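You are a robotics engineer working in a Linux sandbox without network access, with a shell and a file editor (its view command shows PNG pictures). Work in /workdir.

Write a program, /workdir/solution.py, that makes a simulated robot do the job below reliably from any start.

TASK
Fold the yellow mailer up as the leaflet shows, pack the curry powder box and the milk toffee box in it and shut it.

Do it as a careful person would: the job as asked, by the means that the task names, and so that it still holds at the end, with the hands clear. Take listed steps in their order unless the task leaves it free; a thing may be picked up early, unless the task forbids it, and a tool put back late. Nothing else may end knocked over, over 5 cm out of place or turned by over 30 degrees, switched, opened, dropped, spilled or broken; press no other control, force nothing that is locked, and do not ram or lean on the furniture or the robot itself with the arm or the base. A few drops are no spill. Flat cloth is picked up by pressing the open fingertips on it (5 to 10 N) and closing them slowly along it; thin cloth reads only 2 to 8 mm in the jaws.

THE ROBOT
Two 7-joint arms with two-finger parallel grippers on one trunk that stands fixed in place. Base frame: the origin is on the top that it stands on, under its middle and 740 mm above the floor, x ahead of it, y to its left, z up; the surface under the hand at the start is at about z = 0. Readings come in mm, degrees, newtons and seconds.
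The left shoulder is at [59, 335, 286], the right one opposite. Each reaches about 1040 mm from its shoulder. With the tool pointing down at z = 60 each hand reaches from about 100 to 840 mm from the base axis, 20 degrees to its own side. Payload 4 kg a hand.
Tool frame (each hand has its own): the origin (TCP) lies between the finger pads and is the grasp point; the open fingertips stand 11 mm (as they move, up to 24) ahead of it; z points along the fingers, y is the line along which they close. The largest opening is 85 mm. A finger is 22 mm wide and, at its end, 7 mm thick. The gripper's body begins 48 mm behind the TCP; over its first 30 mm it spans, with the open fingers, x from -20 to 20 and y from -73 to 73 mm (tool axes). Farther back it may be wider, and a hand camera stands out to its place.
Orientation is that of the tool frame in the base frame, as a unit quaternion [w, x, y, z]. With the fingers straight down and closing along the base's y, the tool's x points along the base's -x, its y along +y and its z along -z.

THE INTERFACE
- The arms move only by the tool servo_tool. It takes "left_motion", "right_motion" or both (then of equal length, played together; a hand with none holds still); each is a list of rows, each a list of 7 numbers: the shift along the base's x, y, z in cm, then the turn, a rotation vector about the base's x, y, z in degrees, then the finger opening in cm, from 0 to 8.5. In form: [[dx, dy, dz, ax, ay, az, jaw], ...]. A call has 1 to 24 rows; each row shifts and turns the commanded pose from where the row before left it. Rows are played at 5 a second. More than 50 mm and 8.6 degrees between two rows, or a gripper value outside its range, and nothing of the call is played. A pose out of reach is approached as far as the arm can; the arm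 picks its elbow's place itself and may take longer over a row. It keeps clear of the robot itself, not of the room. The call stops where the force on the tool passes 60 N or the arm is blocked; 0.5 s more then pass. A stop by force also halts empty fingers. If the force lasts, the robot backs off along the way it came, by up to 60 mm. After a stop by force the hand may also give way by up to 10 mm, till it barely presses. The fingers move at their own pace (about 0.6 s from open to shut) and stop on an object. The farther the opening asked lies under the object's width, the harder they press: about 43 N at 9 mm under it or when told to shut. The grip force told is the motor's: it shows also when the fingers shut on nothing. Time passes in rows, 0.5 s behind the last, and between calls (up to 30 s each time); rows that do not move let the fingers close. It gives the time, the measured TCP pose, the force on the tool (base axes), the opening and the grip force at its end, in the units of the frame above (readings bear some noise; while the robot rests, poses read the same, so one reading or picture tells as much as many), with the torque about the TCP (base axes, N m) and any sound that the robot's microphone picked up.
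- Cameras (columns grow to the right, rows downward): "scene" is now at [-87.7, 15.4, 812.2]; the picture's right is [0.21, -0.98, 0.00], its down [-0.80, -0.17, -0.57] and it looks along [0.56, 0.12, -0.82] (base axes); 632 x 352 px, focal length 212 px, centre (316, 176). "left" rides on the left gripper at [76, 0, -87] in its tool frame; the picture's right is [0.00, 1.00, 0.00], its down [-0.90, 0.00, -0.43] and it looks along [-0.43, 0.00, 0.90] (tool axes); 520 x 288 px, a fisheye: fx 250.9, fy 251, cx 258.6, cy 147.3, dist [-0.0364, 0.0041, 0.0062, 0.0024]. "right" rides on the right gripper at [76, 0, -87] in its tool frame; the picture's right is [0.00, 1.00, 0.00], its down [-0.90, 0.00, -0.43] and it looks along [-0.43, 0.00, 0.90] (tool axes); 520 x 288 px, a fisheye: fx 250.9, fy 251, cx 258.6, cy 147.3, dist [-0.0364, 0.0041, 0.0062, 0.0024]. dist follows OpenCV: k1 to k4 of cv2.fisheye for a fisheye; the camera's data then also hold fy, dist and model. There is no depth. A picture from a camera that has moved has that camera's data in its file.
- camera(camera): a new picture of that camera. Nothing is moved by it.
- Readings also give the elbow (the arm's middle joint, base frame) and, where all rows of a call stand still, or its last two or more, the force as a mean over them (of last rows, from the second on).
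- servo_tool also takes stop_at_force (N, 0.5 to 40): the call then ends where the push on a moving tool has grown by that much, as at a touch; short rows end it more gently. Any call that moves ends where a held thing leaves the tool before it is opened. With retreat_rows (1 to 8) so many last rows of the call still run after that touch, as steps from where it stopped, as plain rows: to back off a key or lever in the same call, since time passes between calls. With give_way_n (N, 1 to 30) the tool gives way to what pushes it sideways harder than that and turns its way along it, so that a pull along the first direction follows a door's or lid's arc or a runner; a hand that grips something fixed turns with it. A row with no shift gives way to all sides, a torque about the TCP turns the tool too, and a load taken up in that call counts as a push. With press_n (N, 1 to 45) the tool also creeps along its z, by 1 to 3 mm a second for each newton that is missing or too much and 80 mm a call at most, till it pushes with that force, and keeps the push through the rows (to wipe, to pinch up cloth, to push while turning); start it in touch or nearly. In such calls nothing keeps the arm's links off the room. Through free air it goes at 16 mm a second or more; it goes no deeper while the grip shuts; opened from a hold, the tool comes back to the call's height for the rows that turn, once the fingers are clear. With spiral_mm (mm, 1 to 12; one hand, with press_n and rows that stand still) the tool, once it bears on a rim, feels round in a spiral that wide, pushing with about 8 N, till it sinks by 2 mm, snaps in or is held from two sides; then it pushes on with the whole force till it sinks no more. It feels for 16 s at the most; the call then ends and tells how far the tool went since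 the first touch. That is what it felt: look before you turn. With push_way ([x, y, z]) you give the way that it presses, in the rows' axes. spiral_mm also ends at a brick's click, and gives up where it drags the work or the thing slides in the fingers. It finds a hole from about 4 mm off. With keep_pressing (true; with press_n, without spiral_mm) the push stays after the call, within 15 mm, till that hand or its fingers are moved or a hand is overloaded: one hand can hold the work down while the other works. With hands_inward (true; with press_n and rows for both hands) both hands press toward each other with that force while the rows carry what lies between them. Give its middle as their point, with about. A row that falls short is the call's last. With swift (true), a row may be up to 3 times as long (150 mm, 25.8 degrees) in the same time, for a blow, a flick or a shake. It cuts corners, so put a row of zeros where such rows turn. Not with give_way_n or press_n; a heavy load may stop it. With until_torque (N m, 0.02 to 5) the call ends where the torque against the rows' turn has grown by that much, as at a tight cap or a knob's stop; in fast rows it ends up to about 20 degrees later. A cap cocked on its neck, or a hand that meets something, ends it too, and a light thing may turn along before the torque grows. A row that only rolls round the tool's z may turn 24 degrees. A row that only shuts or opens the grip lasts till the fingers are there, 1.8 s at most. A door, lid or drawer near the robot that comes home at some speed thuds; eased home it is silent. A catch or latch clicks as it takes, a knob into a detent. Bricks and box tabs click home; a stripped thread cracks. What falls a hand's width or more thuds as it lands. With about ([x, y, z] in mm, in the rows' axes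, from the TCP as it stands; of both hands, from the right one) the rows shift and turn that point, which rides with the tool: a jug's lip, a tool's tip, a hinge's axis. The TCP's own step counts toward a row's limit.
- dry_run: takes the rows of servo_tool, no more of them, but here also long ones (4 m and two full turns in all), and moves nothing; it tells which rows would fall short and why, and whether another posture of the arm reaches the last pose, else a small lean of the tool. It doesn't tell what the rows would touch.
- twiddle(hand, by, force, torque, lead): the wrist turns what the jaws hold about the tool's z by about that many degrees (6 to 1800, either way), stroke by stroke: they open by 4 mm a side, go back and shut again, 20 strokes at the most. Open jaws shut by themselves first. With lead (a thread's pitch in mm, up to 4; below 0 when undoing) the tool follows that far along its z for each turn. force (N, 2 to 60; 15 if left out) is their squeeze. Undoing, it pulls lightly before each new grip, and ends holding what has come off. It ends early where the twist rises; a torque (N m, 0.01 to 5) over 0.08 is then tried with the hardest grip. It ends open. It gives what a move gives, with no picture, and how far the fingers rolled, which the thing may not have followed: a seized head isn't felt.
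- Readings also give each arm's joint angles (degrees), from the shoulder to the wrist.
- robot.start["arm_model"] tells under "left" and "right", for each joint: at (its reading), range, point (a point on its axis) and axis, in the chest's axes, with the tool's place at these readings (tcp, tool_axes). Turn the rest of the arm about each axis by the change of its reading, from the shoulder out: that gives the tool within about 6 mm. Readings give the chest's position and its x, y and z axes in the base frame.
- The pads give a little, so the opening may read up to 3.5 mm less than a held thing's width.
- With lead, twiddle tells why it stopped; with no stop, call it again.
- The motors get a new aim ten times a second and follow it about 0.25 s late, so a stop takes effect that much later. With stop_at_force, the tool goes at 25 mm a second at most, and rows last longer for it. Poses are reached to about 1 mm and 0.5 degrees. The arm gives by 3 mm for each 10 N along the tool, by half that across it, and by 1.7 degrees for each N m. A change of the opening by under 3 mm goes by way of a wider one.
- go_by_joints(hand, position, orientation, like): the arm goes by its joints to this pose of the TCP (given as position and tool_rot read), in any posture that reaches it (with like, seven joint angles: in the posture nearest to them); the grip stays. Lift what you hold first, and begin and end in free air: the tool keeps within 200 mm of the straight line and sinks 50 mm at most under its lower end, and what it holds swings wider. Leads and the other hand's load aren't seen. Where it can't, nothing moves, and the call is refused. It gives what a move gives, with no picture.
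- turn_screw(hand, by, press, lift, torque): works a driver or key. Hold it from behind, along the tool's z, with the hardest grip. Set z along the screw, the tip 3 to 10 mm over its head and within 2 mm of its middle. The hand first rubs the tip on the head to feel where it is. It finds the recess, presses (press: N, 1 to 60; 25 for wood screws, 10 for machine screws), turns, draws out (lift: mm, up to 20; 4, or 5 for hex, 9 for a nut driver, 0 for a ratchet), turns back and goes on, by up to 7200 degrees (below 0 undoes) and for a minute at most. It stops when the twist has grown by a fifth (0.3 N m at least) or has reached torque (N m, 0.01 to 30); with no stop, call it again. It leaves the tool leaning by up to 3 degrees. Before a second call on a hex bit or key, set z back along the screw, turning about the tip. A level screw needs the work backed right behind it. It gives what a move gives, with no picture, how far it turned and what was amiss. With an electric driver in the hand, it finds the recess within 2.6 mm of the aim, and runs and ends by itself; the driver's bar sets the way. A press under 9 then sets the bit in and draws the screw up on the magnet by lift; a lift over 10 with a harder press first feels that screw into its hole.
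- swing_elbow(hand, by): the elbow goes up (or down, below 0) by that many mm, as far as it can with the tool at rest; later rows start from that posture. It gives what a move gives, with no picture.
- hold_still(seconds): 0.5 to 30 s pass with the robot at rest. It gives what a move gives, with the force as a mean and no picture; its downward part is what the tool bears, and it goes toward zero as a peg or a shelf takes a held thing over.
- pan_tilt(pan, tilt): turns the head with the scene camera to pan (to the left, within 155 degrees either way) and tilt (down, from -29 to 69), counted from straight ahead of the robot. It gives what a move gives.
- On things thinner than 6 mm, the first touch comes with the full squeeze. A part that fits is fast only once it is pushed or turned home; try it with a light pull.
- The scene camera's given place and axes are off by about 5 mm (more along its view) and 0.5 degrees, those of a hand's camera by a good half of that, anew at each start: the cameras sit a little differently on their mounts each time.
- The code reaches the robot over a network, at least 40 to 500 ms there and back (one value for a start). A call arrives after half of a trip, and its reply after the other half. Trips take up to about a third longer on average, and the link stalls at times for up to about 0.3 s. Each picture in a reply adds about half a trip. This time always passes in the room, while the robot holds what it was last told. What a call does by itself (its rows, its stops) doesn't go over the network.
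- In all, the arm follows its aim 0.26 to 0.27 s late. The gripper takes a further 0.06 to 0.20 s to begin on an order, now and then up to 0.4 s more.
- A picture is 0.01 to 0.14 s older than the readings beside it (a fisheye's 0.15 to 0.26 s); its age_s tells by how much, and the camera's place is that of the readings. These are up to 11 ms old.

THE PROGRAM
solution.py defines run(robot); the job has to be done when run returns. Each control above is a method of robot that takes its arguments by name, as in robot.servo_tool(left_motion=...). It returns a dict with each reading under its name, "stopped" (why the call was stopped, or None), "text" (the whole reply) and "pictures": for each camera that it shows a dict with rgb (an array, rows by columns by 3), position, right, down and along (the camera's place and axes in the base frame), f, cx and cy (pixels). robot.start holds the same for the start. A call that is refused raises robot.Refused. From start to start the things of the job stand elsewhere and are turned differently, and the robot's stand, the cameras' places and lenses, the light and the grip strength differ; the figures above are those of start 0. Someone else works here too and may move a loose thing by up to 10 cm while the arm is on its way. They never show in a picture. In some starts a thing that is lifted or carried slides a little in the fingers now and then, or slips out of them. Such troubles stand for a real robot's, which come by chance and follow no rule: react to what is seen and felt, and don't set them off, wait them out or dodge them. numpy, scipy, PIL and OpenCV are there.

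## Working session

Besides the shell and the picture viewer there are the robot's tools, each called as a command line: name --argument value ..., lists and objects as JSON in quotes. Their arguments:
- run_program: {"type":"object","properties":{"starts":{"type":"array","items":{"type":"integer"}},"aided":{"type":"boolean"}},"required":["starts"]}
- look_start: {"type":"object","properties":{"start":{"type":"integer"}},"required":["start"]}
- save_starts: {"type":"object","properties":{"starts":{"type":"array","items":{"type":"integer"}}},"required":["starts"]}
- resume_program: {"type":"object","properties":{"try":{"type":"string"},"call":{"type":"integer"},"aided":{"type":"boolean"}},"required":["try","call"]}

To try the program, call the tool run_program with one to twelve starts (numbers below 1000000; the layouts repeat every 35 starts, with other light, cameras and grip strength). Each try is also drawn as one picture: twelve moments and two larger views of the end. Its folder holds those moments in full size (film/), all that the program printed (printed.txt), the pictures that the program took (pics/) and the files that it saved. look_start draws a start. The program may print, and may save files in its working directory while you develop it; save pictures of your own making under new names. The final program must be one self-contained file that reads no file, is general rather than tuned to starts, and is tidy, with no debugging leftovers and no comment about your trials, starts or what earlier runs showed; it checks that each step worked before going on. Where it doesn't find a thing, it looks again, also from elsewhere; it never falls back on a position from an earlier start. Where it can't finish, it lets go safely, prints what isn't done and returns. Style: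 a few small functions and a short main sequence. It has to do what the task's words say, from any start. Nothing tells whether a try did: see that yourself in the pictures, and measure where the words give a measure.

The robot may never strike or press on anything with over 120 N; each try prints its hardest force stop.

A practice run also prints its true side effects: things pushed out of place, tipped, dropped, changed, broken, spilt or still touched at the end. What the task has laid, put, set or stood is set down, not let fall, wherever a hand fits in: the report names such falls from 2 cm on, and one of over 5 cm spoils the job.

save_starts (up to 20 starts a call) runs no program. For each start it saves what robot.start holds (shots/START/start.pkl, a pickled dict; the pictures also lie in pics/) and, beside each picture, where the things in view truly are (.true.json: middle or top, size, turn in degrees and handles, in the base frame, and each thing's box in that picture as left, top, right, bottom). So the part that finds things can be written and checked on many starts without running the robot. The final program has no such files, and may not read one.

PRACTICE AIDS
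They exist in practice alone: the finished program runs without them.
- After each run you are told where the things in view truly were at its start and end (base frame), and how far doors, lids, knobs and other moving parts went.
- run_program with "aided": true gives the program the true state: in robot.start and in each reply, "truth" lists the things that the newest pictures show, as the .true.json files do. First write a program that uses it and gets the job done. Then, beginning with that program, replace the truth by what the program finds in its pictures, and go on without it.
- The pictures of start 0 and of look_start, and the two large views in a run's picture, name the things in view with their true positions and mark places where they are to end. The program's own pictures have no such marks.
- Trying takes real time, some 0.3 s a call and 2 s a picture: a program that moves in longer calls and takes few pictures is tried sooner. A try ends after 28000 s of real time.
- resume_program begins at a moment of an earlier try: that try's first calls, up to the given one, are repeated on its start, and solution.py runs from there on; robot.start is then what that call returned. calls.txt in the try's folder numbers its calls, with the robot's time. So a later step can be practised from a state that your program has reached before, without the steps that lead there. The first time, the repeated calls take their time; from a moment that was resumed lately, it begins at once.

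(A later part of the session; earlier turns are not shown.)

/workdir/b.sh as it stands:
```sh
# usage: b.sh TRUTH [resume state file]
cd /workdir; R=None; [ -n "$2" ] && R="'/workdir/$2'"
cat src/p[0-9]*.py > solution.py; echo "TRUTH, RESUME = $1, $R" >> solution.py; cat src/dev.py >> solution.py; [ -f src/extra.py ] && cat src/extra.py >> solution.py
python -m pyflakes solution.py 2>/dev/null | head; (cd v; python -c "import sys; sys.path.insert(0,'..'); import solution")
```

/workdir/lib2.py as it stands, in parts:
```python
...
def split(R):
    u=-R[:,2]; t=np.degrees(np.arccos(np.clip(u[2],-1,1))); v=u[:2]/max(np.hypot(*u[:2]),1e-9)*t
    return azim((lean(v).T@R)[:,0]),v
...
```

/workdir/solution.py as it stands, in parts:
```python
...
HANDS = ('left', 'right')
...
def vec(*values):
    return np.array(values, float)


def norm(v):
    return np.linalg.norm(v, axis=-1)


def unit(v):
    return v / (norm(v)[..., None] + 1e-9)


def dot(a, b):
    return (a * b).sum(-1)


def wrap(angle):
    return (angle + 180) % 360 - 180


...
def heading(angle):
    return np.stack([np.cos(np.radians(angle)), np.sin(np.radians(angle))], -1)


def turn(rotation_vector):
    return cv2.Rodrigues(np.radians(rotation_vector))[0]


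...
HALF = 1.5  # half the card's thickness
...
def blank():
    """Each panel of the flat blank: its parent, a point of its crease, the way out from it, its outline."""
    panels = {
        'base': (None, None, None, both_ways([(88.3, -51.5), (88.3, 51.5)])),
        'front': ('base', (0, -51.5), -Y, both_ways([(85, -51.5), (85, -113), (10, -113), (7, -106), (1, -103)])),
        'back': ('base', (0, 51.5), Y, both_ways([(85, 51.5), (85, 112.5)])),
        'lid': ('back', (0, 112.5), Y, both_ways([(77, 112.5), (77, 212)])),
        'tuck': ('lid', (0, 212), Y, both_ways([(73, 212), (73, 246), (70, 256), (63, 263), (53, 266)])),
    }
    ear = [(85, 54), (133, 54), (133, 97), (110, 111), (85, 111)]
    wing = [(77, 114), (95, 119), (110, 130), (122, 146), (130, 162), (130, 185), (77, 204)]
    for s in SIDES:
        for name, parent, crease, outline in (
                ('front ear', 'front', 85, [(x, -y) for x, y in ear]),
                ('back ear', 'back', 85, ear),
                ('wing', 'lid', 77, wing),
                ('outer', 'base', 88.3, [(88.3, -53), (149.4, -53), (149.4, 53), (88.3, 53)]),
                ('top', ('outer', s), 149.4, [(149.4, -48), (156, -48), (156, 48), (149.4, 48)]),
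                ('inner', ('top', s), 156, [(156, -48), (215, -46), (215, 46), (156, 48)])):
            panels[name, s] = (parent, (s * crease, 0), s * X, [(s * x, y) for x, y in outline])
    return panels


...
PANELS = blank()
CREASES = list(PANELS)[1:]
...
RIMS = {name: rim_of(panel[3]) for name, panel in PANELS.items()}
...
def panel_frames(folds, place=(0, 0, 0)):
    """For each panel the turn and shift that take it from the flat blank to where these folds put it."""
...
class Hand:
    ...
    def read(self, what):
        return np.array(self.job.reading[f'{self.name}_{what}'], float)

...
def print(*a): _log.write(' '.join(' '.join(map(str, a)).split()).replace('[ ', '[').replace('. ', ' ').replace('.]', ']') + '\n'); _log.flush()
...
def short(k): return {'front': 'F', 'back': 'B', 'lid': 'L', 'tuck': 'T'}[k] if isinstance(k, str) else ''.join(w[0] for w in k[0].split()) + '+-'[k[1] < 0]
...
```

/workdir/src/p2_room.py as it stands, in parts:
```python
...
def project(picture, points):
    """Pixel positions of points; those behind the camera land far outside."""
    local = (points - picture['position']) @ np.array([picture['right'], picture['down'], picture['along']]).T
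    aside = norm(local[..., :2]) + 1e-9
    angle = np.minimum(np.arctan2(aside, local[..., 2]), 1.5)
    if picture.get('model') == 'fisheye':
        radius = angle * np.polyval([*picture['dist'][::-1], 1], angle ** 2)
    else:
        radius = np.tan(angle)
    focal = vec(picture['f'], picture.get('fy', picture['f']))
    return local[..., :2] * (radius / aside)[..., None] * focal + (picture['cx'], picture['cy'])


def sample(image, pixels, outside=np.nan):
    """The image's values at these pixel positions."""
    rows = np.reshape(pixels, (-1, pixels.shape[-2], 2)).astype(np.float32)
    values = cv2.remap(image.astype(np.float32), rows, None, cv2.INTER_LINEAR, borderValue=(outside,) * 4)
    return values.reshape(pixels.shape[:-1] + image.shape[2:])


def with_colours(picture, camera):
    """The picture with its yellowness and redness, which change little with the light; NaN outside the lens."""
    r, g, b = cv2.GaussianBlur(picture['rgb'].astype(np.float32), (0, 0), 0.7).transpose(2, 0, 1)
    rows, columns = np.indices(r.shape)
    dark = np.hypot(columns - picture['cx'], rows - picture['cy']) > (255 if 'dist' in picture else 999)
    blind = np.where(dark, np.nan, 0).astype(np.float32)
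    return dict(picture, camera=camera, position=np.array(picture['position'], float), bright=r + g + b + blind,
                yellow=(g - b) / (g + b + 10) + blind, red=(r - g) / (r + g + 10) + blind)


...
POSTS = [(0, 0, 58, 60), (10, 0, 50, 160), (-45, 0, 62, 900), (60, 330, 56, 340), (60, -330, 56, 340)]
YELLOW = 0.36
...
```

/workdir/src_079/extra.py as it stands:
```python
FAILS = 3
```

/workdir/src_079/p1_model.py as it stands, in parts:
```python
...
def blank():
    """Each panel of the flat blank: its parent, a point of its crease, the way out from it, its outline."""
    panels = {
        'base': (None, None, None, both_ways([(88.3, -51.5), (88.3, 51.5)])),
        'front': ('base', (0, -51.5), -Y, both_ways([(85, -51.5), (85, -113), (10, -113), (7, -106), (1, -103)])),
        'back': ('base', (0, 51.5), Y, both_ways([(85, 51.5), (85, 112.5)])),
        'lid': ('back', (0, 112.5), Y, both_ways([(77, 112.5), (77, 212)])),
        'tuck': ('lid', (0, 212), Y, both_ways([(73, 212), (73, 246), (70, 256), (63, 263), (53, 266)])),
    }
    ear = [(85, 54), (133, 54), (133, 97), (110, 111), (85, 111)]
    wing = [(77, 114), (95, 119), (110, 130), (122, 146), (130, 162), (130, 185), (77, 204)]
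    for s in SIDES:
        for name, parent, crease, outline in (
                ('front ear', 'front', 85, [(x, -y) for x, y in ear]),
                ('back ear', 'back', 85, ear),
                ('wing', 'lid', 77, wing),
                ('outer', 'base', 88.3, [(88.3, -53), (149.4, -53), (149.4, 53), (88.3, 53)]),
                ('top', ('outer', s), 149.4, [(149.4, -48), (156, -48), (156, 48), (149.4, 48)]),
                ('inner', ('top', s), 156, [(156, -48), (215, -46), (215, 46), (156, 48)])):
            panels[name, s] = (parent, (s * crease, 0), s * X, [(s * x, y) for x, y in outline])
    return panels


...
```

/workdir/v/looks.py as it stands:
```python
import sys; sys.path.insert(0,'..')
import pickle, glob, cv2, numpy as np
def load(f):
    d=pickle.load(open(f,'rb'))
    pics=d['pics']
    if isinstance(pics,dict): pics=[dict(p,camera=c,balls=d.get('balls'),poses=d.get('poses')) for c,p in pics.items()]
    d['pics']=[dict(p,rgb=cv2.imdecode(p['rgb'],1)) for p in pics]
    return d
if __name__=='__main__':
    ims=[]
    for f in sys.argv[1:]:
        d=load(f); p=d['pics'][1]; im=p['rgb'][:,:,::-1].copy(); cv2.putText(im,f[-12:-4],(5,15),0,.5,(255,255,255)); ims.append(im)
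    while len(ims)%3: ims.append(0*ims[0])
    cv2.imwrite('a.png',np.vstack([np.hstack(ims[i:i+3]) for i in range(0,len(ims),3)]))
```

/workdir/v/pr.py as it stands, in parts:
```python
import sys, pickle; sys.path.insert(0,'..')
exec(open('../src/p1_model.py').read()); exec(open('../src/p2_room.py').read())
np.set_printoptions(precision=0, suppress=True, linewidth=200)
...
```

```bash
cd /workdir && cat > src/p3_see.py <<'E'


# ---------------------------------------------------------------- seeing the mailer
# A state is the mailer's place followed by the angles of its creases.

NAMES = list(PANELS)
SLOT = {name: 3 + i for i, name in enumerate(CREASES)}
CAMERAS = ('scene', *HANDS)
MOUNT_DOUBT = np.repeat(vec(6, 0.6, 3.5, 0.35, 3.5, 0.35), 3)  # shift and turn of each camera on its mount
RIM, RIM_OUT = (np.concatenate([RIMS[name][i] for name in NAMES]) for i in (0, 1))
OWNER = np.concatenate([np.full(len(RIMS[name][0]), i) for i, name in enumerate(NAMES)])
FIRST = np.flatnonzero(np.diff(OWNER)) + 1
FOLD_RANGE = {'front': (0, 96), 'back': (0, 96), 'lid': (-12, 96), 'tuck': (-6, 96), 'front ear': (-48, 108),
              'back ear': (-30, 108), 'wing': (-24, 108), 'outer': (0, 90), 'top': (0, 90), 'inner': (0, 96)}
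USUAL = [dict(zip((('outer', s), ('top', s), ('inner', s)), angles))
         for s in SIDES for angles in ((0, 0, 0), (42, 0, 18), (51, 30, 75), (60, 60, 25), (90, 88, 92))]
USUAL += [dict(zip(('back', 'lid', 'tuck'), angles))
          for angles in ((0, 0, 0), (0, 8, 0), (34, 16, 0), (77, 14, 0), (85, 50, 43), (90, 90, 88))]


def lineage(name):
    return [] if name is None else [name] + lineage(PANELS[name][0])


def panel_map():
    """Which panel each square mm of the flat blank belongs to."""
    owner = np.full((600, 600), -1, np.int16)
    for i, name in enumerate(NAMES):
        cv2.fillPoly(owner, [np.rint(vec(*PANELS[name][3])[:, ::-1] + 300).astype(np.int32)], i)
    return owner


PANEL_MAP = panel_map()
CARRIES = np.array([[crease in lineage(name) for crease in CREASES] for name in NAMES])
JOINED = np.array([[PANELS[a][0] == b or PANELS[b][0] == a for b in NAMES] + [False] for a in NAMES])


def panel_at(points):
    return PANEL_MAP[tuple(np.moveaxis(np.rint(points[..., :2] + 300).clip(0, 599).astype(int), -1, 0))]


CUT = ~JOINED[OWNER, panel_at(RIM + 1.6 * RIM_OUT)]


def frames_of(state):
    frames = panel_frames(dict(zip(CREASES, state[3:])), state)
    return (np.array([frames[name][i] for name in NAMES]) for i in (0, 1))


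def mounted(picture, mounts):
    """The picture with its camera's place put right."""
    shift, tilt = mounts.reshape(3, 2, 3)[CAMERAS.index(picture['camera'])]
    axes = picture['given'][1:]
    right, down, along = turn(tilt).T @ axes
    return dict(picture, position=picture['given'][0] + shift @ axes, right=right, down=down, along=along)


def with_robot(picture, balls):
    """The picture with a map of what speaks against card at each pixel; nothing does where the robot may hide it."""
    posts = [(x, y, z, radius) for x, y, radius, top in POSTS for z in range(30, min(top, 400), 40)]
    balls = np.r_[balls, posts]
    toward = balls[:, :3] - picture['position']
    size = (balls[:, 3] + 3) / norm(toward)
    across = unit(np.cross(toward, picture['right'] + 0.1))
    rings = heading(np.arange(0, 360, 30)) @ np.stack([across, unit(np.cross(toward, across))], 1)
    rings = project(picture, picture['position'] + unit(toward)[:, None] + rings * np.tan(np.arcsin(size.clip(0, 0.9)))[:, None, None])
    hidden = np.isnan(picture['yellow']).astype(np.uint8)
    for ring in rings[(size < 0.9) & (unit(toward) @ picture['along'] > 0.2)]:
        cv2.fillConvexPoly(hidden, np.rint(ring).astype(np.int32), 1)
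    against = np.clip((YELLOW - np.nan_to_num(picture['yellow'])) / 0.08, -1, 1)
    return dict(picture, hidden=hidden, against=np.where(hidden, against.clip(max=0), against).astype(np.float32),
                open_chroma=np.where(hidden & (against > 0), np.nan, picture['chroma']))


def card_depth(eye, points, R, shift):
    """How far behind each point the first card is that the line of sight meets; negative where the card hides it."""
    start, way = np.einsum('pji,pj->pi', R, eye - shift)[:, None], unit(points - eye) @ R
    distance = -start[..., 2] / (way[..., 2] + 1e-9)
    hit = (panel_at(start + distance[..., None] * way) == np.arange(len(R))[:, None]) & (distance > 0)
    return np.where(hit, distance, np.inf).min(0) - norm(points - eye)


def visible_rim(picture, R, shift):
    """The rim points at which the picture should show the yellow end, and the way out across the line of sight."""
    eye = picture['position']
    own_eye = np.einsum('pji,pj->pi', R, eye - shift)[OWNER]
    face = np.sign(own_eye[:, 2:]) * Z
    sight = unit(own_eye - RIM)
    out = unit(np.cross(np.cross(face, RIM_OUT), sight))
    points, out = (np.einsum('nij,nj->ni', R[OWNER], v) for v in (RIM + HALF * face, out))
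    points += shift[OWNER]
    inside, outside = card_depth(eye, np.r_[points - 2 * out, points + 4 * out], R, shift).reshape(2, -1)
    shown = (np.minimum(inside, outside) > -5) & (np.isinf(outside) | CUT & (dot(sight, RIM_OUT) > 0.3))
    return np.flatnonzero(shown), points[shown], out[shown]


def find_edges(picture, points, out, reach):
    """Where, within reach of each point, the yellow ends: how far out, and how sharply; NaN if that can't be seen."""
    pixel = norm(points - picture['position']) / picture['f']
    count = int(2 * max(2, reach / np.median(pixel))) + 3
    steps = np.arange(-count, count + 1) / 2
    start = project(picture, points)
    pixels = start[:, None] + steps[:, None] * (project(picture, points + out * pixel[:, None]) - start)[:, None]
    chroma, against = sample(picture['open_chroma'], pixels), sample(picture['against'], pixels, 0)
    drop = (chroma[:, :-4] - chroma[:, 4:]) * (against[:, :-4] < 0.5)
    best = np.nan_to_num(drop[:, 1:-1] * (1 - 0.5 * (steps[3:-3] / steps[-3]) ** 2)).argmax(1) + 1
    before, peak, after = (drop[np.arange(len(best)), best + i] for i in (-1, 0, 1))
    offset = steps[2:-2][best] + np.clip((after - before) / (4 * np.maximum(1e-3, 2 * peak - before - after)), -0.5, 0.5)
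    sharpness = peak / (np.abs(chroma[np.arange(len(best)), best]) + 15)
    return offset * pixel, np.where(np.isnan(chroma[:, count - 3:count + 4].sum(1) + offset), np.nan, sharpness)


def misfit(pictures, state):
    """How badly a state fits: the area of card wrongly placed, less a reward for rims that are found."""
    R, shift = frames_of(state)
    outlines = np.einsum('nij,nj->ni', R[OWNER], RIM) + shift[OWNER]
    total = 0
    for picture in pictures:
        cover = np.zeros(picture['hidden'].shape, np.uint8)
        for outline in np.split(np.rint(project(picture, outlines).clip(-2000, 2000)).astype(np.int32), FIRST):
            cv2.fillPoly(cover, [outline], 1)
        total += cv2.mean(picture['against'], cover)[0] * cv2.countNonZero(cover) * picture['weight']
        _, points, out = visible_rim(picture, R, shift)
        sharpness = find_edges(picture, points, out, 3)[1]
        total -= RIM_WORTH * np.nansum(sharpness.clip(0.1, 0.3) - 0.2) * (picture['camera'] != 'scene')
    return total


RIM_WORTH = 150


def rim_equations(picture, state, reach):
    """For the rim points in view: their panels, how far off they are, how sharp, and how the unknowns would move them."""
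    R, shift = frames_of(state)
    index, points, out = visible_rim(picture, R, shift)
    offset, sharpness = find_edges(picture, points, out, reach)
    hinges = np.einsum('pij,pj->pi', R[1:], [(*PANELS[name][1], 0) for name in CREASES]) + shift[1:]
    axes = np.einsum('pij,pj->pi', R[1:], [np.cross(PANELS[name][2], Z) for name in CREASES])
    moment = np.radians(np.cross(points, out))
    turning = moment @ np.r_[[Z], axes].T - out @ np.radians(np.cross(np.r_[[Z], axes], np.r_[shift[:1], hinges])).T
    turning[:, 1:] *= CARRIES[OWNER[index]]
    mounts = np.zeros((len(index), 3, 6))
    mounts[:, CAMERAS.index(picture['camera'])] = -np.c_[
        out @ picture['given'][1:].T, np.radians(np.cross(points - picture['position'], out)) @ picture['given'][1:].T]
    doubt = np.hypot(norm(points - picture['position']) / picture['f'], np.where(CUT[index], 1, 2))
    seen = ~np.isnan(sharpness)
    return [part[seen] for part in (OWNER[index], offset, sharpness, doubt, np.c_[out[:, :2], turning, mounts.reshape(-1, 18)])]


class Eyes:
    """Fits the mailer's state to pictures, and learns on the way how the cameras sit on their mounts."""

    def __init__(self):
        self.mounts, self.certainty = np.zeros(18), np.diag(MOUNT_DOUBT ** -2)

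    def refine(self, pictures, state, mounts, reaches):
        """Gauss-Newton on the rims. Also gives the information matrix and, by panel, the rim points missed and found."""
        prior, n = np.r_[state, self.mounts], len(state)
        guess, trust = np.r_[state, mounts], np.zeros((n + 18, n + 18))
        trust[:n, :n], trust[n:, n:] = np.diag(np.r_[20, 20, 10, np.full(n - 3, 5.0)] ** -2), self.certainty
        for reach in reaches:
            rows = [rim_equations(mounted(picture, guess[n:]), guess[:n], reach) for picture in pictures]
            panel, offset, sharpness, doubt, slopes = (np.concatenate(part) for part in zip(*rows))
            change = np.zeros(n + 18)
            for _ in range(4):
                off = (offset - slopes @ change) / np.hypot(0.6 * doubt, reach / 4)
                weight = np.clip(sharpness / 0.12 - 1, 0, 1) / (1 + off ** 2) ** 2 / (doubt ** 2 + reach ** 2 / 8)
                information = trust + slopes.T * weight @ slopes
                change = np.linalg.solve(information, slopes.T @ (weight * offset) + trust @ (prior - guess))
            guess += change
        found = (sharpness > 0.18) & (np.abs(off) < 1.5)
        return guess[:n], guess[n:], information, [np.bincount(panel[kind], minlength=len(NAMES)) for kind in (~found, found)]

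    def refold(self, pictures, state, expected, creases):
        """Try these creases at all their angles, alone and with the next panel keeping its direction."""
        def cost(state):
            return misfit(pictures, state) + 3 * np.abs(state - expected)[3:].clip(max=30).sum()

        def changed(change):
            return np.r_[state[:3], [change.get(name, angle) for name, angle in zip(CREASES, state[3:])]]

        state = min([state] + [changed(usual) for usual in USUAL if set(usual) & set(creases)], key=cost)
        for name in creases:
            low, high = FOLD_RANGE[name if name in FOLD_RANGE else name[0]]
            follower = 'lid' if name == 'back' else ('inner', name[1]) if name[0] == 'outer' else None
            changes = [{name: angle} for angle in range(low, high + 1, 6)]
            if follower:
                changes += [{name: angle, follower: state[SLOT[follower]] + state[SLOT[name]] - angle}
                            for angle in state[SLOT[name]] + vec(-24, -16, -8, 8, 16, 24) if low <= angle <= high]
            state = min([state] + [changed(change) for change in changes], key=cost)
        return state

    def fit(self, pictures, expected):
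        """The state that the pictures show, its standard deviations, and the share of the rim that was found."""
        state, mounts, information, (missed, found) = self.refine(pictures, expected, self.mounts, (14, 10, 7, 4, 3))
        for _ in range(3):
            doubtful = [name for name, own, miss, hit in zip(CREASES, CARRIES.T, missed[1:], found[1:])
                        if miss > 0.3 * hit + 2 or hit < 4 or missed[own].sum() > 0.3 * found[own].sum() + 2]
            better = self.refold([mounted(picture, mounts) for picture in pictures], state, expected, doubtful)
            if np.array_equal(better, state):
                break
            state, mounts, information, (missed, found) = self.refine(pictures, better, mounts, (8, 5, 3, 3))
        share, spread = found.sum() / (found.sum() + missed.sum() + 10), np.linalg.inv(information)
        self.last = missed, found
        if share > 0.7:
            self.mounts = mounts
            self.certainty = np.linalg.inv(spread[-18:, -18:] + np.diag(MOUNT_DOUBT / 30) ** 2)
        return state, np.sqrt(np.diag(spread))[:len(state)], share
E
python - <<'E'
def sub(f,a,b,n=1):
    s=open(f).read(); assert s.count(a)>=1,(f,a); open(f,'w').write(s.replace(a,b,n))
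sub('/workdir/src/p2_room.py',"""    return dict(picture, camera=camera, position=np.array(picture['position'], float), bright=r + g + b + blind,
                yellow=(g - b) / (g + b + 10) + blind, red=(r - g) / (r + g + 10) + blind)""",
"""    given = np.array([picture[key] for key in ('position', 'right', 'down', 'along')], float)
    return dict(picture, **dict(zip(('position', 'right', 'down', 'along'), given)), given=given, camera=camera,
                weight=3 if camera == 'scene' else 1, bright=r + g + b + blind, chroma=g - b + blind,
                yellow=(g - b) / (g + b + 10) + blind, red=(r - g) / (r + g + 10) + blind)""")
sub('/workdir/src/p2_room.py',"""    rows = np.reshape(pixels, (-1, pixels.shape[-2], 2)).astype(np.float32)
    values = cv2.remap(image.astype(np.float32), rows,""","""    if not pixels.size:
        return np.zeros(pixels.shape[:-1] + image.shape[2:])
    rows = np.reshape(pixels, (-1, pixels.shape[-2], 2)).astype(np.float32)
    values = cv2.remap(image.astype(np.float32, copy=False), rows,""")
E
./b.sh True; cd v; cat > ev.py <<'E'
import sys,time,os; os.environ['OMP_NUM_THREADS']=os.environ['OPENBLAS_NUM_THREADS']='1'; sys.path.insert(0,'..')
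from solution import *
from builtins import print
from looks import load, glob
cv2.setNumThreads(1)
def prep(d): return [with_robot(with_colours(p,p['camera']),np.concatenate(list(p['balls'].values()))) for p in d['pics']]
def draw(pics,state,eyes,name,scale=2):
    ims=[]
    for p in pics:
        p=mounted(p,eyes.mounts); R,sh=frames_of(state); idx,pts,out=visible_rim(p,R,sh); off,s=find_edges(p,pts,out,3)
        im=p['rgb'][:,:,::-1].copy(); im[p['hidden']>0]=im[p['hidden']>0]*.7+(60,0,0); k=scale*(2 if p['camera']=='scene' else 1); im=cv2.resize(im,None,fx=k,fy=k,interpolation=cv2.INTER_CUBIC); uv=(project(p,pts)+.5)*k-.5
        for u,si,o in zip(uv,s,off):
            if np.abs(u).max()<5000: cv2.circle(im,tuple(np.rint(u).astype(int)),1,(200,200,200) if np.isnan(si) else (255,0,0) if si>.18 and abs(o)<2 else (0,0,255),-1)
        if p['camera']=='scene':
            c=np.median(uv,0).astype(int); im=cv2.getRectSubPix(im,(260*scale,288*scale),(int(c[0]),int(c[1])))
        ims.append(im)
    im=np.hstack(ims[:2]); 
    if name: cv2.imwrite(name,im)
    return im
def files(run): return sorted(glob.glob(f'../runs/{run}/look*.pkl'),key=lambda f:int(f.split('look')[1][:-4]))
def evaluate(run,show=(),upto=9999,truthstart=True,quiet=False):
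    eyes=Eyes(); last=None; E=[]; ims=[]
    for f in files(run):
        n=int(f.split('look')[1][:-4])
        if n>upto: break
        d=load(f)
        if d.get('tilt',0)>5: continue
        pics=prep(d); tf={**d['folds'],**d['tfolds']}
        true=np.r_[d['tplace'],[tf[k] for k in CREASES]]; exp=np.r_[d['place'],[d['folds'][k] for k in CREASES]]
        if last is not None: exp=np.where(np.abs(exp-last[0])<1e-6,last[1],exp)
        exp[2]=true[2]+wrap(exp[2]-true[2])
        t=time.process_time()
        if norm(exp[:2]-true[:2])+2*abs(exp[2]-true[2])>25 and truthstart: exp[:3]=true[:3]+(3,-3,1.5)
        st,sd,share=eyes.fit(pics,exp); last=true,st; e=st-true
        known=np.r_[1,1,1,[k in d['tfolds'] for k in CREASES]]>0; e[~known]=0; E.append(e)
        bad=[f'{short(k)}:{true[3+i]:.0f}>{st[3+i]:.0f}({exp[3+i]:.0f},{sd[3+i]:.0f})' for i,k in enumerate(CREASES) if abs(e[3+i])>(4 if k in('front','back','lid') else 8)]
        if not quiet or bad or norm(e[:2])>2.5 or abs(e[2])>1.3 or share<.7: print(n,d['pics'][1]['camera'][0],'%.1f %.1f %.1f'%tuple(e[:3]),'s%.2f'%share,'%.1fs'%(time.process_time()-t),*bad,flush=True)
        if n in show: ims.append(draw(pics,st,eyes,None))
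    if ims: cv2.imwrite('a.png',np.vstack(ims))
    E=np.array(E); np.set_printoptions(precision=1); print(run,len(E),'rms',np.sqrt((E**2).mean(0)),'\n mounts',eyes.mounts)
if __name__=='__main__':
    a=sys.argv[1:]; show=[int(x) for x in a if x.isdigit()]
    for run in a:
        if '_' in run: evaluate(run,show,max(show) if show else 9999,quiet='q' in a)
E
python ev.py 079_start25 49 232
```

```text
49 l -2.0 -1.2 0.3 s0.87 11.5s F:0>-5(0,1) B:0>-4(0,1)
65 l -2.1 -1.4 0.3 s0.83 9.5s F:0>-5(-5,2)
106 l -1.4 -1.1 0.2 s0.83 10.7s
143 l -1.8 0.5 0.2 s0.85 4.5s
159 l -2.6 -0.5 0.1 s0.85 4.5s
216 l -1.6 1.1 0.0 s0.84 5.1s
232 l -1.5 1.1 0.1 s0.84 5.4s be-:0>-14(-3,4)
079_start25 7 rms [1.9 1.1 0.2 2.9 3.  2.  0.4 3.  4.2 1.  3.2 2.8 0.8 3.1 6.5 1.1 2.7 1.3 1.7] 
 mounts [ 0.8  5.5 -7.4 -0.3 -0.1 -0.  -1.1  0.6 -1.   0.2  0.2 -0.   0.   0.   0.   0.   0.   0. ]
```

View /workdir/v/a.png

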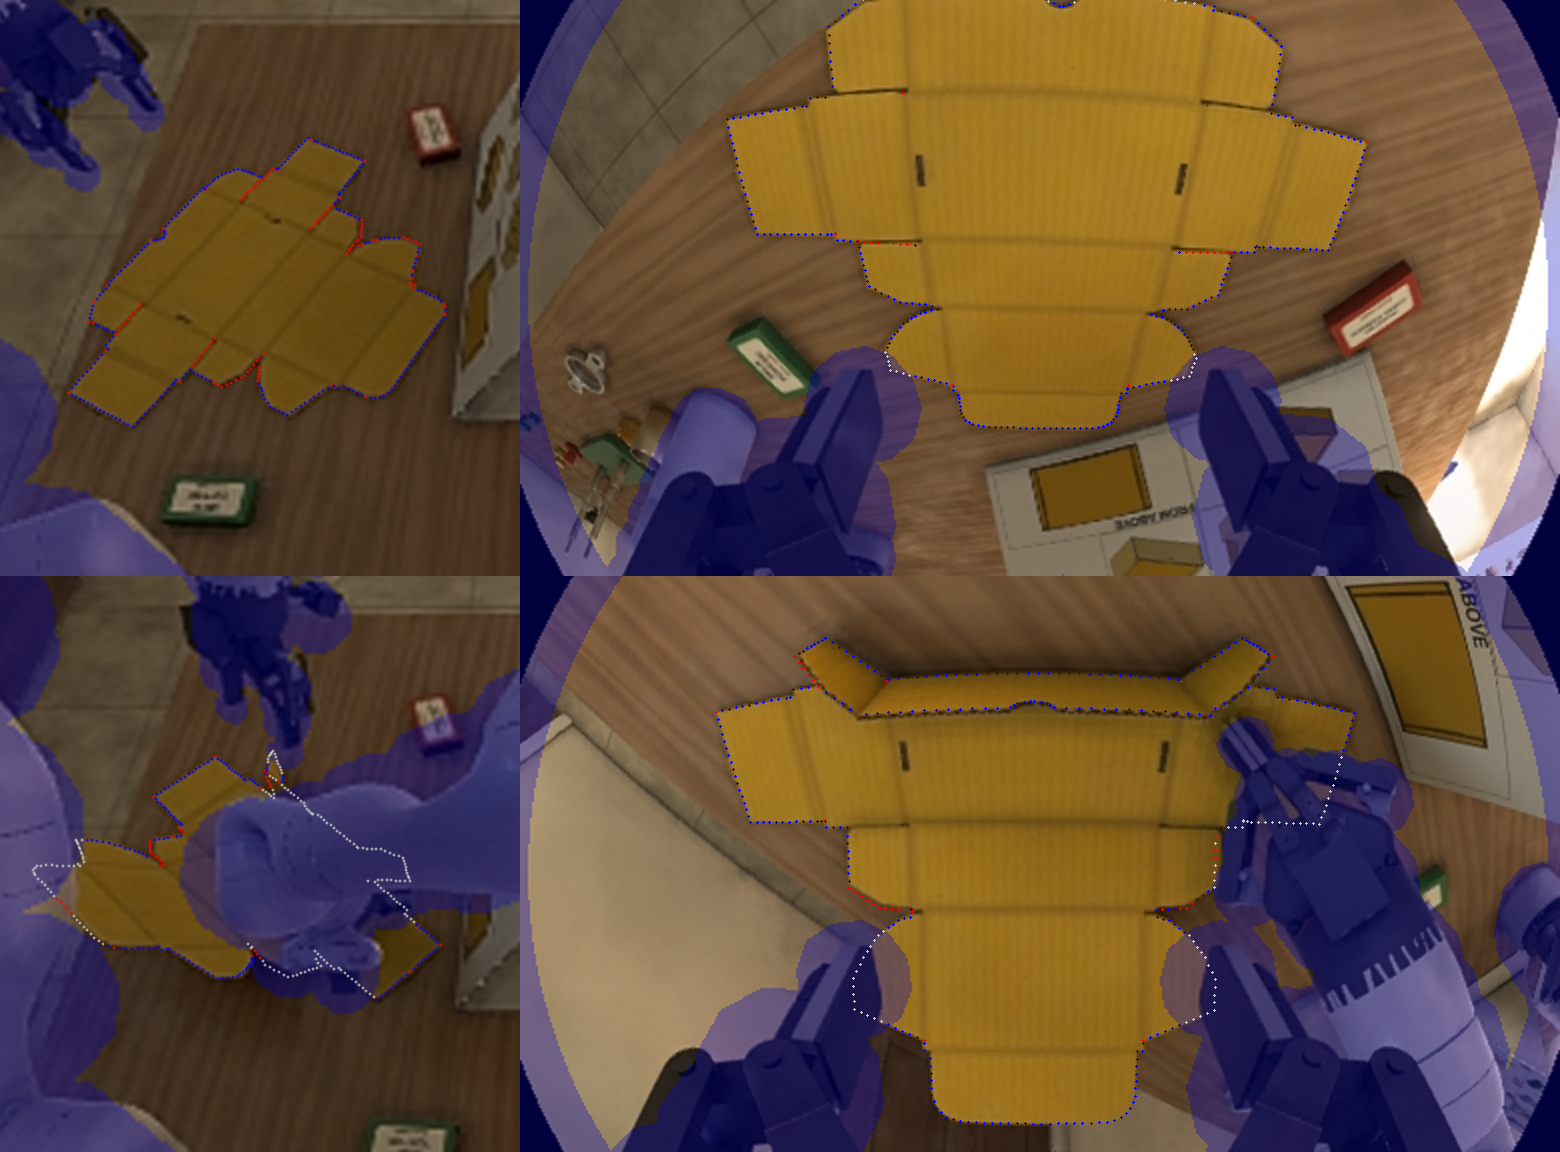

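```bash
cd /workdir/v; cat > cal.py <<'E'
from ev import *
import scipy.sparse as sp
runs='074_start12 074_start19 074_start25 074_start3 077_start12 077_start19 077_start24 079_start25 079_start4 079_start19 071_start12 070_start0'.split()
NR=len(RIM); G=NR+32+2; N=G+18*len(runs); rowsA=[]; rowsb=[]; W=[]
for ri,run in enumerate(runs):
    fs=files(run); fs=fs[::max(1,len(fs)//25)]; data=[]
    for f in fs:
        d=load(f)
        if d.get('tilt',0)>1: continue
        tf={**d['folds'],**d['tfolds']}; data.append(([p for p in prep(d) if p['camera']!='scene'],np.r_[d['tplace'],[tf[k] for k in CREASES]],np.array([k in d['tfolds'] for k in CREASES])))
    m=np.zeros(18)
    for reach in (10,5,3):
        rows=[rim_equations(mounted(p,m),st,reach) for pics,st,_ in data for p in pics]
        _,off,sh,db,S=(np.concatenate(x) for x in zip(*rows)); S=S[:,19:]; c=np.zeros(18)
        for _ in range(5):
            w=(sh>.2)/(1+((off-S@c)/(reach/3))**2)**2/db**2; c=np.linalg.solve(S.T*w@S+np.diag(MOUNT_DOUBT**-2),S.T@(w*off))
        m+=c
    np.set_printoptions(precision=1); print(run,m[6:],flush=True)
    for pics,st,known in data:
        R,shf=frames_of(st); blocks=[]
        for p in pics:
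            p=mounted(p,m); idx,pts,out=visible_rim(p,R,shf); off,sh=find_edges(p,pts,out,4); ok=~np.isnan(sh); idx,pts,out=idx[ok],pts[ok],out[ok]
            _,off,sh,db,S=rim_equations(p,st,4); o=OWNER[idx]; A=np.zeros((len(idx),N),np.float32)
            A[np.arange(len(idx)),idx]=dot(np.einsum('nij,nj->ni',R[o],RIM_OUT[idx]),out)
            for j,k in enumerate(CREASES):
                D=R[NAMES.index(PANELS[k][0])]-R[j+1]; A[:,NR+j]=CARRIES[o,j]*(out@(D@PANELS[k][2])); A[:,NR+16+j]=CARRIES[o,j]*(out@(D@Z))
            A[:,NR+32]=out[:,2]; nrm=R[o][:,:,2]; A[:,NR+33]=dot(nrm,out)*np.sign(dot(nrm,p['position']-pts))
            A[:,G+18*ri:G+18*ri+18]=S[:,19:]; g=sh>.22; blocks.append((A[g],off[g],db[g],S[g,:19]))
        A,b,db,S=(np.concatenate(x) for x in zip(*blocks)); rowsA.append((sp.csr_matrix(A),b,db,S,np.r_[.3,.3,.3,np.where(known,.4,3)]))
x=np.zeros(N); P=np.r_[np.full(NR,.1),np.full(34,1.),np.tile(MOUNT_DOUBT**-2,len(runs))]; us=[np.zeros(19) for _ in rowsA]
for it in range(5):
    H=np.diag(P); g=np.zeros(N); rr=[]
    for i,(A,b,db,S,sd) in enumerate(rowsA):
        r=b-A@x-S@us[i]; w=1/(1+(r/(2 if it<2 else .8))**2)**2/db**2; rr.append(r)
        K=np.linalg.inv(S.T*w@S+np.diag(sd**-2)); AW=A.T.multiply(w).tocsr(); C=AW@S
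        H+=(AW@A).toarray()-C@K@C.T; g+=AW@b-C@K@(S.T@(w*b)); us[i]=(K,w)
    x=np.linalg.solve(H,g)
    for i,(A,b,db,S,sd) in enumerate(rowsA): K,w=us[i]; us[i]=K@(S.T@(w*(b-A@x)))
    print('mad',np.median(np.abs(np.concatenate(rr))).round(3))
print('crease out',dict(zip(map(short,CREASES),x[NR:NR+16].round(1).tolist()))); print('crease z',x[NR+16:NR+32]); print('height, face',x[NR+32:G]); print('state rms',np.sqrt((np.array(us)**2).mean(0)),np.array(us).mean(0)[:3])
pickle.dump((x[:NR],np.diag(H)[:NR]),open('cal.pkl','wb'))
for i,k in enumerate(NAMES):
    if not isinstance(k,str) and k[1]<0: continue
    sel=np.flatnonzero((OWNER==i)&(np.diag(H)[:NR]>3)&(RIM[:,0]>=0))
    print(k,' '.join('%.0f,%.0f:%+.1f'%(*RIM[j,:2],x[j]) for j in sel[::2]))
E
time python cal.py
```

```text
074_start12 [-0.8 -1.9 -3.8 -0.3  0.3 -0.2  1.8 -3.5  2.4 -0.6  0.   0.1]
074_start19 [-5.6  0.6  2.7 -0.4  0.7 -0.1  2.  -1.6 -3.3 -0.3 -0.4  0.7]
074_start25 [-1.3 -0.2 -1.9  0.   0.2 -0.   2.2  3.3 -5.7  0.2  0.2  0.1]
074_start3 [-2.5 -2.3  2.  -0.2 -0.2  0.   0.3  0.3 -2.6 -0.2 -0.3 -0.2]
077_start12 [-0.9 -1.6 -3.  -0.2  0.2 -0.1  3.  -2.8  3.  -0.6 -0.1  0.2]
077_start19 [-3.7  1.5  3.2  0.1  0.8  0.1  3.9 -0.4 -3.2 -0.1 -0.7  0.3]
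077_start24 [  1.8   0.3  -2.   -0.5   0.2  -0.4  -4.4   0.6 -10.6  -0.   -0.2   0.1]
079_start25 [ 0.9  2.1 -4.2  0.4 -0.1 -0.2  1.6  1.2 -5.3 -0.1  0.4  0. ]
079_start4 [ 0.6  3.1  3.5 -0.  -0.2  0.   0.9  2.1 -0.8  0.3  0.1  0.5]
079_start19 [-1.6 -1.5  4.6 -0.3  0.3 -0.1  1.7  1.6 -2.6  0.3 -0.5  0.5]
071_start12 [-1.3 -2.1 -3.1 -0.2  0.3 -0.   3.5 -1.7  3.2 -0.4 -0.2  0. ]
070_start0 [ 1.9 -1.2  5.3 -0.3 -0.  -0.1  0.   0.   0.   0.   0.   0. ]
mad 0.846
mad 0.267
mad 0.223
mad 0.232
mad 0.232
crease out {'F': 0.0, 'B': -0.1, 'L': 0.2, 'T': 0.4, 'fe+': -0.1, 'be+': 0.4, 'w+': 0.2, 'o+': 0.9, 't+': -0.4, 'i+': -0.1, 'fe-': 0.2, 'be-': -0.0, 'w-': 0.2, 'o-': -0.9, 't-': -0.5, 'i-': 0.3}
crease z [-0.6  0.1 -0.1  0.1 -0.  -0.6 -0.7  0.6  0.5 -0.5 -1.  -0.4  0.1  0.9 -0.7 -1.2]
height, face [-1.1 -0.4]
state rms [0.3 0.2 0.2 0.2 0.1 0.2 0.3 0.1 0.1 0.3 0.6 0.4 0.4 0.1 0.1 0.3 0.5 0.4 0.4] [-0.1 -0.  -0. ]
base 88,-52:-0.2
front 85,-57:+0.2 73,-113:-0.6 62,-113:-0.6 50,-113:-0.6 39,-113:-0.6 27,-113:-0.6 16,-113:-0.6 8,-110:-1.6 4,-104:-1.7
back 85,107:-0.6
lid 77,206:+1.0
tuck 73,218:-0.5 73,229:-0.5 73,240:-0.4 72,251:-0.1 66,260:+0.3 58,264:+1.1 47,266:+1.3 35,266:+1.3 24,266:+1.4 12,266:+1.4 0,266:+1.3
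('front ear', 1) 90,-54:-1.2 133,-65:-0.2 133,-76:-0.1 133,-86:-0.1 133,-97:-1.4 124,-103:-2.4 115,-108:-2.7 105,-111:-2.1 95,-111:-1.4 85,-111:+0.7
('back ear', 1) 90,54:-2.0 133,65:-0.3 133,76:-0.2 133,86:-0.3 133,97:-2.1 124,103:-2.0 115,108:-2.2 105,111:-1.3 95,111:-0.6 85,111:+1.0
('wing', 1) 86,116:-1.0 95,119:-1.6 102,124:-1.0 110,130:-1.9 116,138:-0.9 122,146:-0.5 127,157:+0.8 130,168:-0.8 130,179:-0.8 125,187:+2.0 114,191:+2.0 104,194:+2.0 93,198:+2.0 82,202:+2.2
('outer', 1) 94,-53:-0.9 105,-53:-0.5 116,-53:-0.5 127,-53:-0.5 138,-53:-0.5 149,-53:-0.7 144,53:+0.5 133,53:+0.4 122,53:+0.7 111,53:+0.7 99,53:+0.8
('top', 1) 153,-48:+0.4 153,48:+1.2 149,42:+0.2 149,31:+0.1 149,20:-0.0 149,8:-0.0 149,-3:+0.0 149,-14:+0.1 149,-25:+0.0 149,-37:+0.2 149,-48:+0.6
('inner', 1) 162,-48:+0.2 174,-47:+0.1 186,-47:-0.2 197,-47:-0.4 209,-46:-0.5 215,-40:+0.5 215,-29:+0.5 215,-17:+0.5 215,-6:+2.1 215,6:+2.2 215,17:+0.5 215,29:+0.5 215,40:+0.5 209,46:+0.5 197,47:+0.7 186,47:+0.8 174,47:+1.0 162,48:+1.2
real	1m29.525s
user	1m16.348s
sys	0m12.242s
```

```bash
cd /workdir/v; cat > cal2.py <<'E'
from ev import *
x,h=pickle.load(open('cal.pkl','rb')); P=RIM+x[:,None]*RIM_OUT; ok=h>2
k=4; im=np.full((390*k,230*k,3),255,np.uint8); uv=lambda p:(int(abs(p[0])*k),int((272-p[1])*k))
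for g in range(-110,271,10): cv2.line(im,uv((0,g)),uv((229,g)),(230,230,230) if g%50 else (170,170,170))
for g in range(0,230,10): cv2.line(im,uv((g,-118)),uv((g,272)),(230,230,230) if g%50 else (170,170,170))
for n in NAMES: cv2.polylines(im,[np.array([uv(p) for p in PANELS[n][3]])],True,(0,160,0))
for p in P[ok]: cv2.circle(im,uv(p),2,(0,0,255) if p[0]>0 else (255,0,0),-1)
cv2.imwrite('a.png',np.hstack([im[:700,:600],im[860:]]))
for i,n in enumerate(NAMES):
    if n[0] in('front ear','back ear','wing') or n in('tuck',('outer',-1),('inner',-1)): print(short(n),' '.join('%.1f,%.1f'%tuple(p[:2]) for p in P[ok&(OWNER==i)&CUT&((n!='tuck')|(RIM[:,0]>45))][::1 if n[0] in ('wing',) or n=='tuck' else 2]))
E
python cal2.py
```

```text
T 72.5,217.7 72.5,223.3 72.5,229.0 72.6,234.7 72.6,240.3 72.2,246.0 71.4,251.0 69.2,255.8 66.7,259.7 62.8,262.8 58.3,265.5 53.2,266.7 47.1,267.3
fe+ 90.3,-55.2 106.3,-55.1 117.0,-55.0 127.7,-55.6 132.8,-64.8 132.9,-75.5 132.9,-86.2 131.6,-97.0 122.5,-100.5 113.2,-105.9 105.0,-108.9 95.0,-109.6
be+ 90.3,56.0 132.7,64.8 132.8,75.5 132.7,86.2 130.9,97.0 122.7,100.9 113.4,106.3 105.0,109.7 95.0,110.4 85.0,112.0
w+ 85.7,117.4 90.2,118.7 94.6,120.5 98.1,122.7 101.9,125.3 105.5,128.3 108.9,131.5 112.1,134.7 115.3,138.5 118.5,142.4 121.6,146.3 124.9,151.2 128.0,156.3 129.1,162.5 129.2,167.8 129.3,173.5 129.2,179.2 129.0,185.0 125.4,188.8 120.1,190.7 114.8,192.6 109.5,194.5 104.2,196.4 98.9,198.3 93.6,200.2 88.3,202.1 83.0,204.1 77.8,206.4
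fe- -111.7,-55.1 -131.5,-59.4 -132.0,-70.1 -132.1,-80.9 -132.0,-91.6 -126.9,-97.4 -117.7,-102.9 -108.3,-108.1 -100.0,-109.2 -90.0,-109.9
be- -127.7,56.4 -131.8,59.4 -132.4,70.1 -132.3,80.9 -132.2,91.6 -127.4,98.1 -118.1,103.6 -108.6,108.8 -100.0,110.1 -90.0,110.7
w- -80.9,117.3 -85.7,117.7 -90.2,119.0 -94.5,120.9 -97.9,123.0 -101.7,125.6 -105.2,128.7 -108.6,131.9 -111.8,134.9 -115.1,138.7 -118.3,142.6 -121.2,146.6 -124.6,151.4 -127.7,156.5 -128.7,162.6 -129.0,167.8 -129.1,173.5 -129.0,179.2 -128.9,185.0 -125.5,189.1 -120.2,191.0 -114.9,192.8 -109.6,194.7 -104.3,196.6 -99.0,198.6 -93.7,200.5 -88.4,202.4 -83.1,204.4 -77.9,206.5
o- -93.9,-52.2 -105.0,-52.5 -116.1,-52.4 -127.2,-52.4 -138.3,-52.5 -149.4,-51.9 -143.8,53.6 -132.7,53.5 -121.6,53.6 -110.5,53.5 -99.4,53.5
i- -161.9,-48.0 -173.7,-47.4 -185.5,-46.8 -197.3,-46.2 -209.1,-45.6 -215.1,-40.2 -215.2,-28.8 -215.1,-17.2 -216.8,-5.8 -216.7,5.8 -215.1,17.2 -214.9,28.8 -215.0,40.2 -209.1,46.6 -197.3,47.2 -185.5,47.9 -173.7,48.4 -161.9,48.9
```

View /workdir/v/a.png

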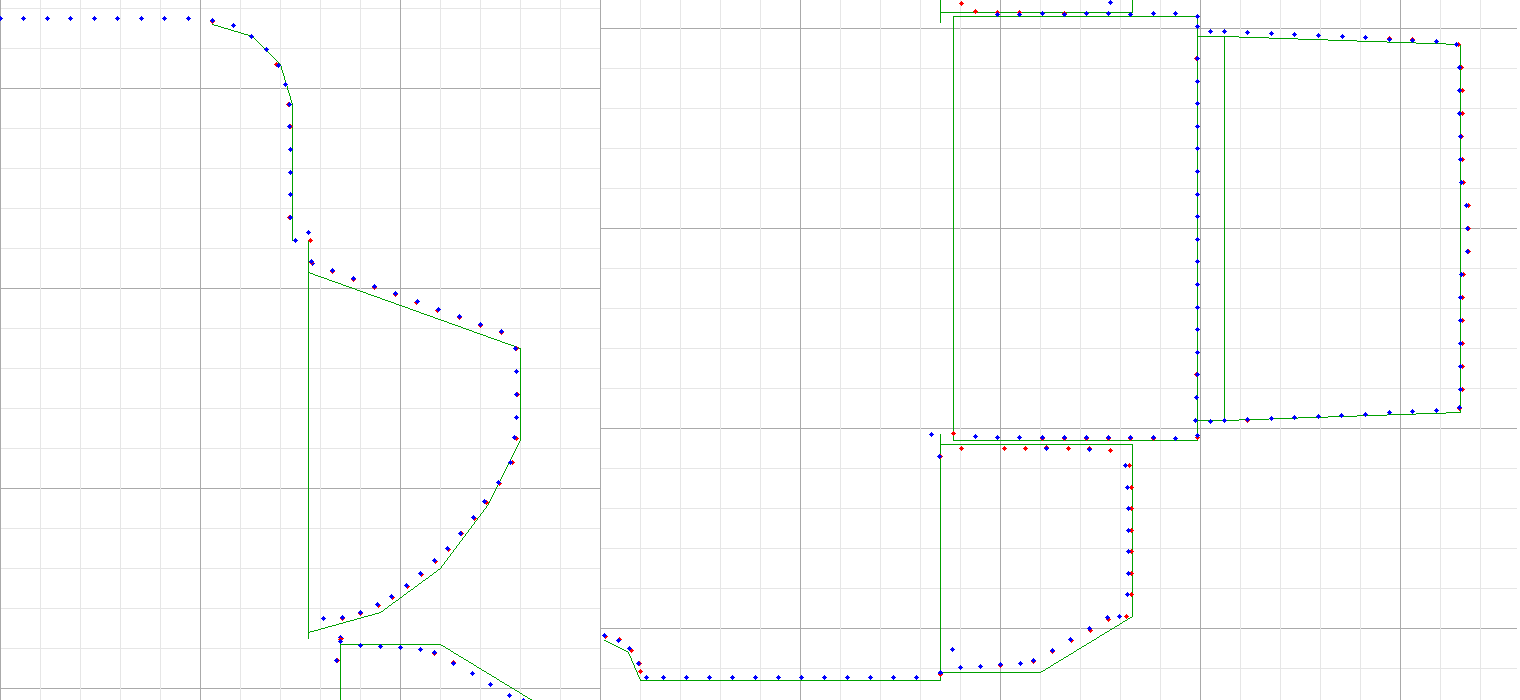

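```bash
cd /workdir && cat > v/sub.py <<'E'
def sub(f,a,b,n=1):
    f='/workdir/src/'+f; s=open(f).read(); assert s.count(a)>=1,(f,a); open(f,'w').write(s.replace(a,b,n))
E
cd v; python - <<'E'
from sub import sub
f='p1_model.py'
sub(f,"(10, -113), (7, -106), (1, -103)]","(10, -113), (7, -105), (1, -102)]")
sub(f,"[(73, 212), (73, 246), (70, 256), (63, 263), (53, 266)]","[(72.5, 212), (72.5, 246), (69.5, 255), (63, 262), (53, 266.7)]")
sub(f,"ear = [(85, 54), (133, 54), (133, 97), (110, 111), (85, 111)]","ear = [(85, 55.6), (132.5, 55.6), (132.5, 94.5), (107.5, 109.2), (85, 110.8)]")
sub(f,"wing = [(77, 114), (95, 119), (110, 130), (122, 146), (130, 162), (130, 185), (77, 204)]","wing = [(77, 115.5), (87, 117.2), (96, 121), (105, 127.7), (118.5, 142), (129, 157), (129, 187), (77, 206)]")
sub(f,"[(149.4, -48), (156, -48), (156, 48), (149.4, 48)]","[(149.4, -48.6), (156, -48.6), (156, 48.6), (149.4, 48.6)]")
sub(f,"[(156, -48), (215, -46), (215, 46), (156, 48)]","[(156, -48.6), (215.3, -46), (215.3, 46), (156, 48.6)]")
sub('p3_see.py',"RIM + HALF * face","RIM + face")
E
cd ..; ./b.sh True; cd v; (python ev.py 079_start25 q > e1.txt & python ev.py 077_start12 q > e2.txt; wait); cat e1.txt e2.txt
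```

```text
271 l 0.3 -1.4 -0.6 s0.77 7.3s fe+:-41>2(-41,3)
321 l -2.3 0.6 -0.1 s0.79 7.7s fe+:-41>-3(-41,2)
341 l -0.8 -0.1 -0.2 s0.75 6.5s F:80>71(87,0) fe+:85>-1(80,1) fe-:-41>-32(-42,2)
362 r -0.3 -0.7 -0.6 s0.75 14.4s F:80>76(71,0) fe+:85>0(-1,5)
383 r 0.5 -0.5 -0.6 s0.80 6.4s F:80>75(76,0) fe+:85>0(0,5)
401 l -1.0 -0.5 0.0 s0.69 6.0s fe+:85>12(0,3)
414 r -0.5 -0.7 -0.1 s0.71 11.5s fe+:85>-3(12,3)
433 r -0.5 -0.5 -0.1 s0.63 9.4s fe+:85>-4(-3,5)
467 l -1.2 -0.6 0.2 s0.62 10.5s fe+:85>11(-4,3)
483 l -1.8 0.2 0.5 s0.64 13.1s
525 l -1.4 -0.5 0.1 s0.65 10.3s
555 l -0.5 -0.3 0.3 s0.81 7.8s L:2>6(9,4) fe-:82>6(82,5)
602 l -1.0 -0.1 0.1 s0.72 9.7s t+:64>73(78,3)
618 l -0.6 0.2 0.1 s0.59 11.1s B:88>82(88,2) L:-3>5(3,3) i+:24>16(16,4)
640 l -1.0 -1.1 -0.3 s0.66 10.4s t+:62>14(30,4) i+:23>70(75,4)
656 l -0.3 -0.5 0.6 s0.64 8.7s i+:23>71(70,4)
678 l -0.7 -0.6 -0.5 s0.67 10.0s t+:64>9(30,4) i+:22>79(75,4)
079_start25 29 rms [ 1.2  0.6  0.3  2.3  1.5  2.   1.  42.2  0.9  1.6  1.6 13.8 16.6 14.4  1.8  2.   1.2  0.8  1. ] 
 mounts [  3.7   3.2 -10.7  -0.4  -0.2   0.1  -0.7   1.   -2.8   0.1   0.2  -0.1   2.6   2.6  -5.4   0.1   0.1   0.3]
333 r -2.6 0.3 0.0 s0.77 9.0s
356 r -1.3 0.4 -0.1 s0.63 8.4s
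374 l -1.5 -0.0 0.1 s0.68 11.4s
415 r -0.5 1.0 0.2 s0.70 10.8s
427 l -0.4 0.0 0.1 s0.63 10.1s be+:87>78(88,2)
504 l -0.0 0.2 0.0 s0.63 12.3s B:88>82(88,2) L:-2>7(13,3) be+:87>72(88,3) w-:-1>72(1,5)
560 l 0.2 0.2 -0.3 s0.62 13.4s B:89>76(88,2) L:-8>9(1,3) w+:1>18(2,3) w-:-1>108(-1,5)
593 l -1.1 0.6 -0.2 s0.83 9.1s fe+:89>78(90,5) be+:89>77(90,5)
607 l -1.0 0.2 -0.3 s0.75 8.2s fe+:89>79(78,3)
624 l -0.2 -0.2 -0.3 s0.72 7.6s fe+:89>79(79,5) be+:89>76(79,4)
672 l -0.5 0.4 -0.4 s0.76 6.3s fe+:89>78(79,4) be+:89>79(76,3)
689 l -1.0 -0.1 -0.4 s0.69 2.6s fe+:89>78(78,5) be+:89>78(79,5)
724 l -0.3 0.8 -0.5 s0.81 6.7s fe+:89>79(78,3)
767 l -0.2 0.3 0.1 s0.78 8.1s fe+:89>78(79,3) fe-:89>77(84,5)
792 l -0.4 0.4 -0.4 s0.79 8.8s fe+:89>73(78,3) fe-:89>77(77,5)
806 l -1.8 1.2 -0.2 s0.72 7.8s fe+:89>79(73,4) fe-:89>71(77,5)
821 l -1.0 0.9 -0.2 s0.79 7.6s fe+:89>79(79,5) be+:89>77(78,4) fe-:89>77(71,4)
849 l -1.6 1.2 0.1 s0.73 8.2s fe+:89>79(79,4) fe-:89>76(77,5)
868 r -2.2 0.2 0.2 s0.72 10.1s fe+:89>77(79,4) t+:88>97(95,5) fe-:89>79(76,4)
878 l -1.5 0.4 -0.3 s0.81 9.5s t+:88>98(97,5) be-:89>79(79,5)
933 l -1.6 0.1 -0.0 s0.85 9.5s be-:89>77(79,4)
960 l -0.7 0.2 -0.3 s0.73 12.2s t+:88>97(95,5)
974 l -0.7 -0.1 0.2 s0.76 11.8s t+:88>98(97,5)
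989 l -1.4 -0.3 0.2 s0.78 12.6s t+:88>100(98,5) be-:89>74(74,5)
1020 l -1.2 0.8 -0.6 s0.75 13.0s t+:87>102(100,5)
1035 l -0.9 0.2 -0.5 s0.82 10.9s t+:87>103(102,5) i+:92>78(90,5) be-:89>75(74,5)
1065 l -0.4 0.5 -0.2 s0.77 11.9s t+:87>106(103,5) i+:92>78(78,5)
1080 l -0.6 0.5 -0.0 s0.83 11.2s t+:87>108(106,5) i+:92>72(78,5) be-:89>78(74,5)
1109 l -0.6 1.0 -0.5 s0.77 11.4s t+:87>109(108,5) i+:93>72(72,5)
077_start12 48 rms [ 1.2  0.6  0.3  1.   2.2  3.1  2.1  5.8  4.7  3.4  1.   7.4  5.9  5.   4.3 19.1  0.9  2.9  1.9] 
 mounts [ 1.7 -0.5 -4.3 -1.   0.1  0.  -1.1 -0.7 -2.7 -0.1  0.1 -0.   1.1  0.6  3.5 -0.2  0.1  0.1]
```

```bash
cd /workdir/v; (python ev.py 079_start25 q 271 341 > e1.txt; cp a.png b1.png; python ev.py 077_start12 q 560 > e2.txt; python -c "
import cv2,numpy as np; cv2.imwrite('a.png',np.vstack([cv2.imread('b1.png'),cv2.imread('a.png')]))")
```

```text
(no output)
```

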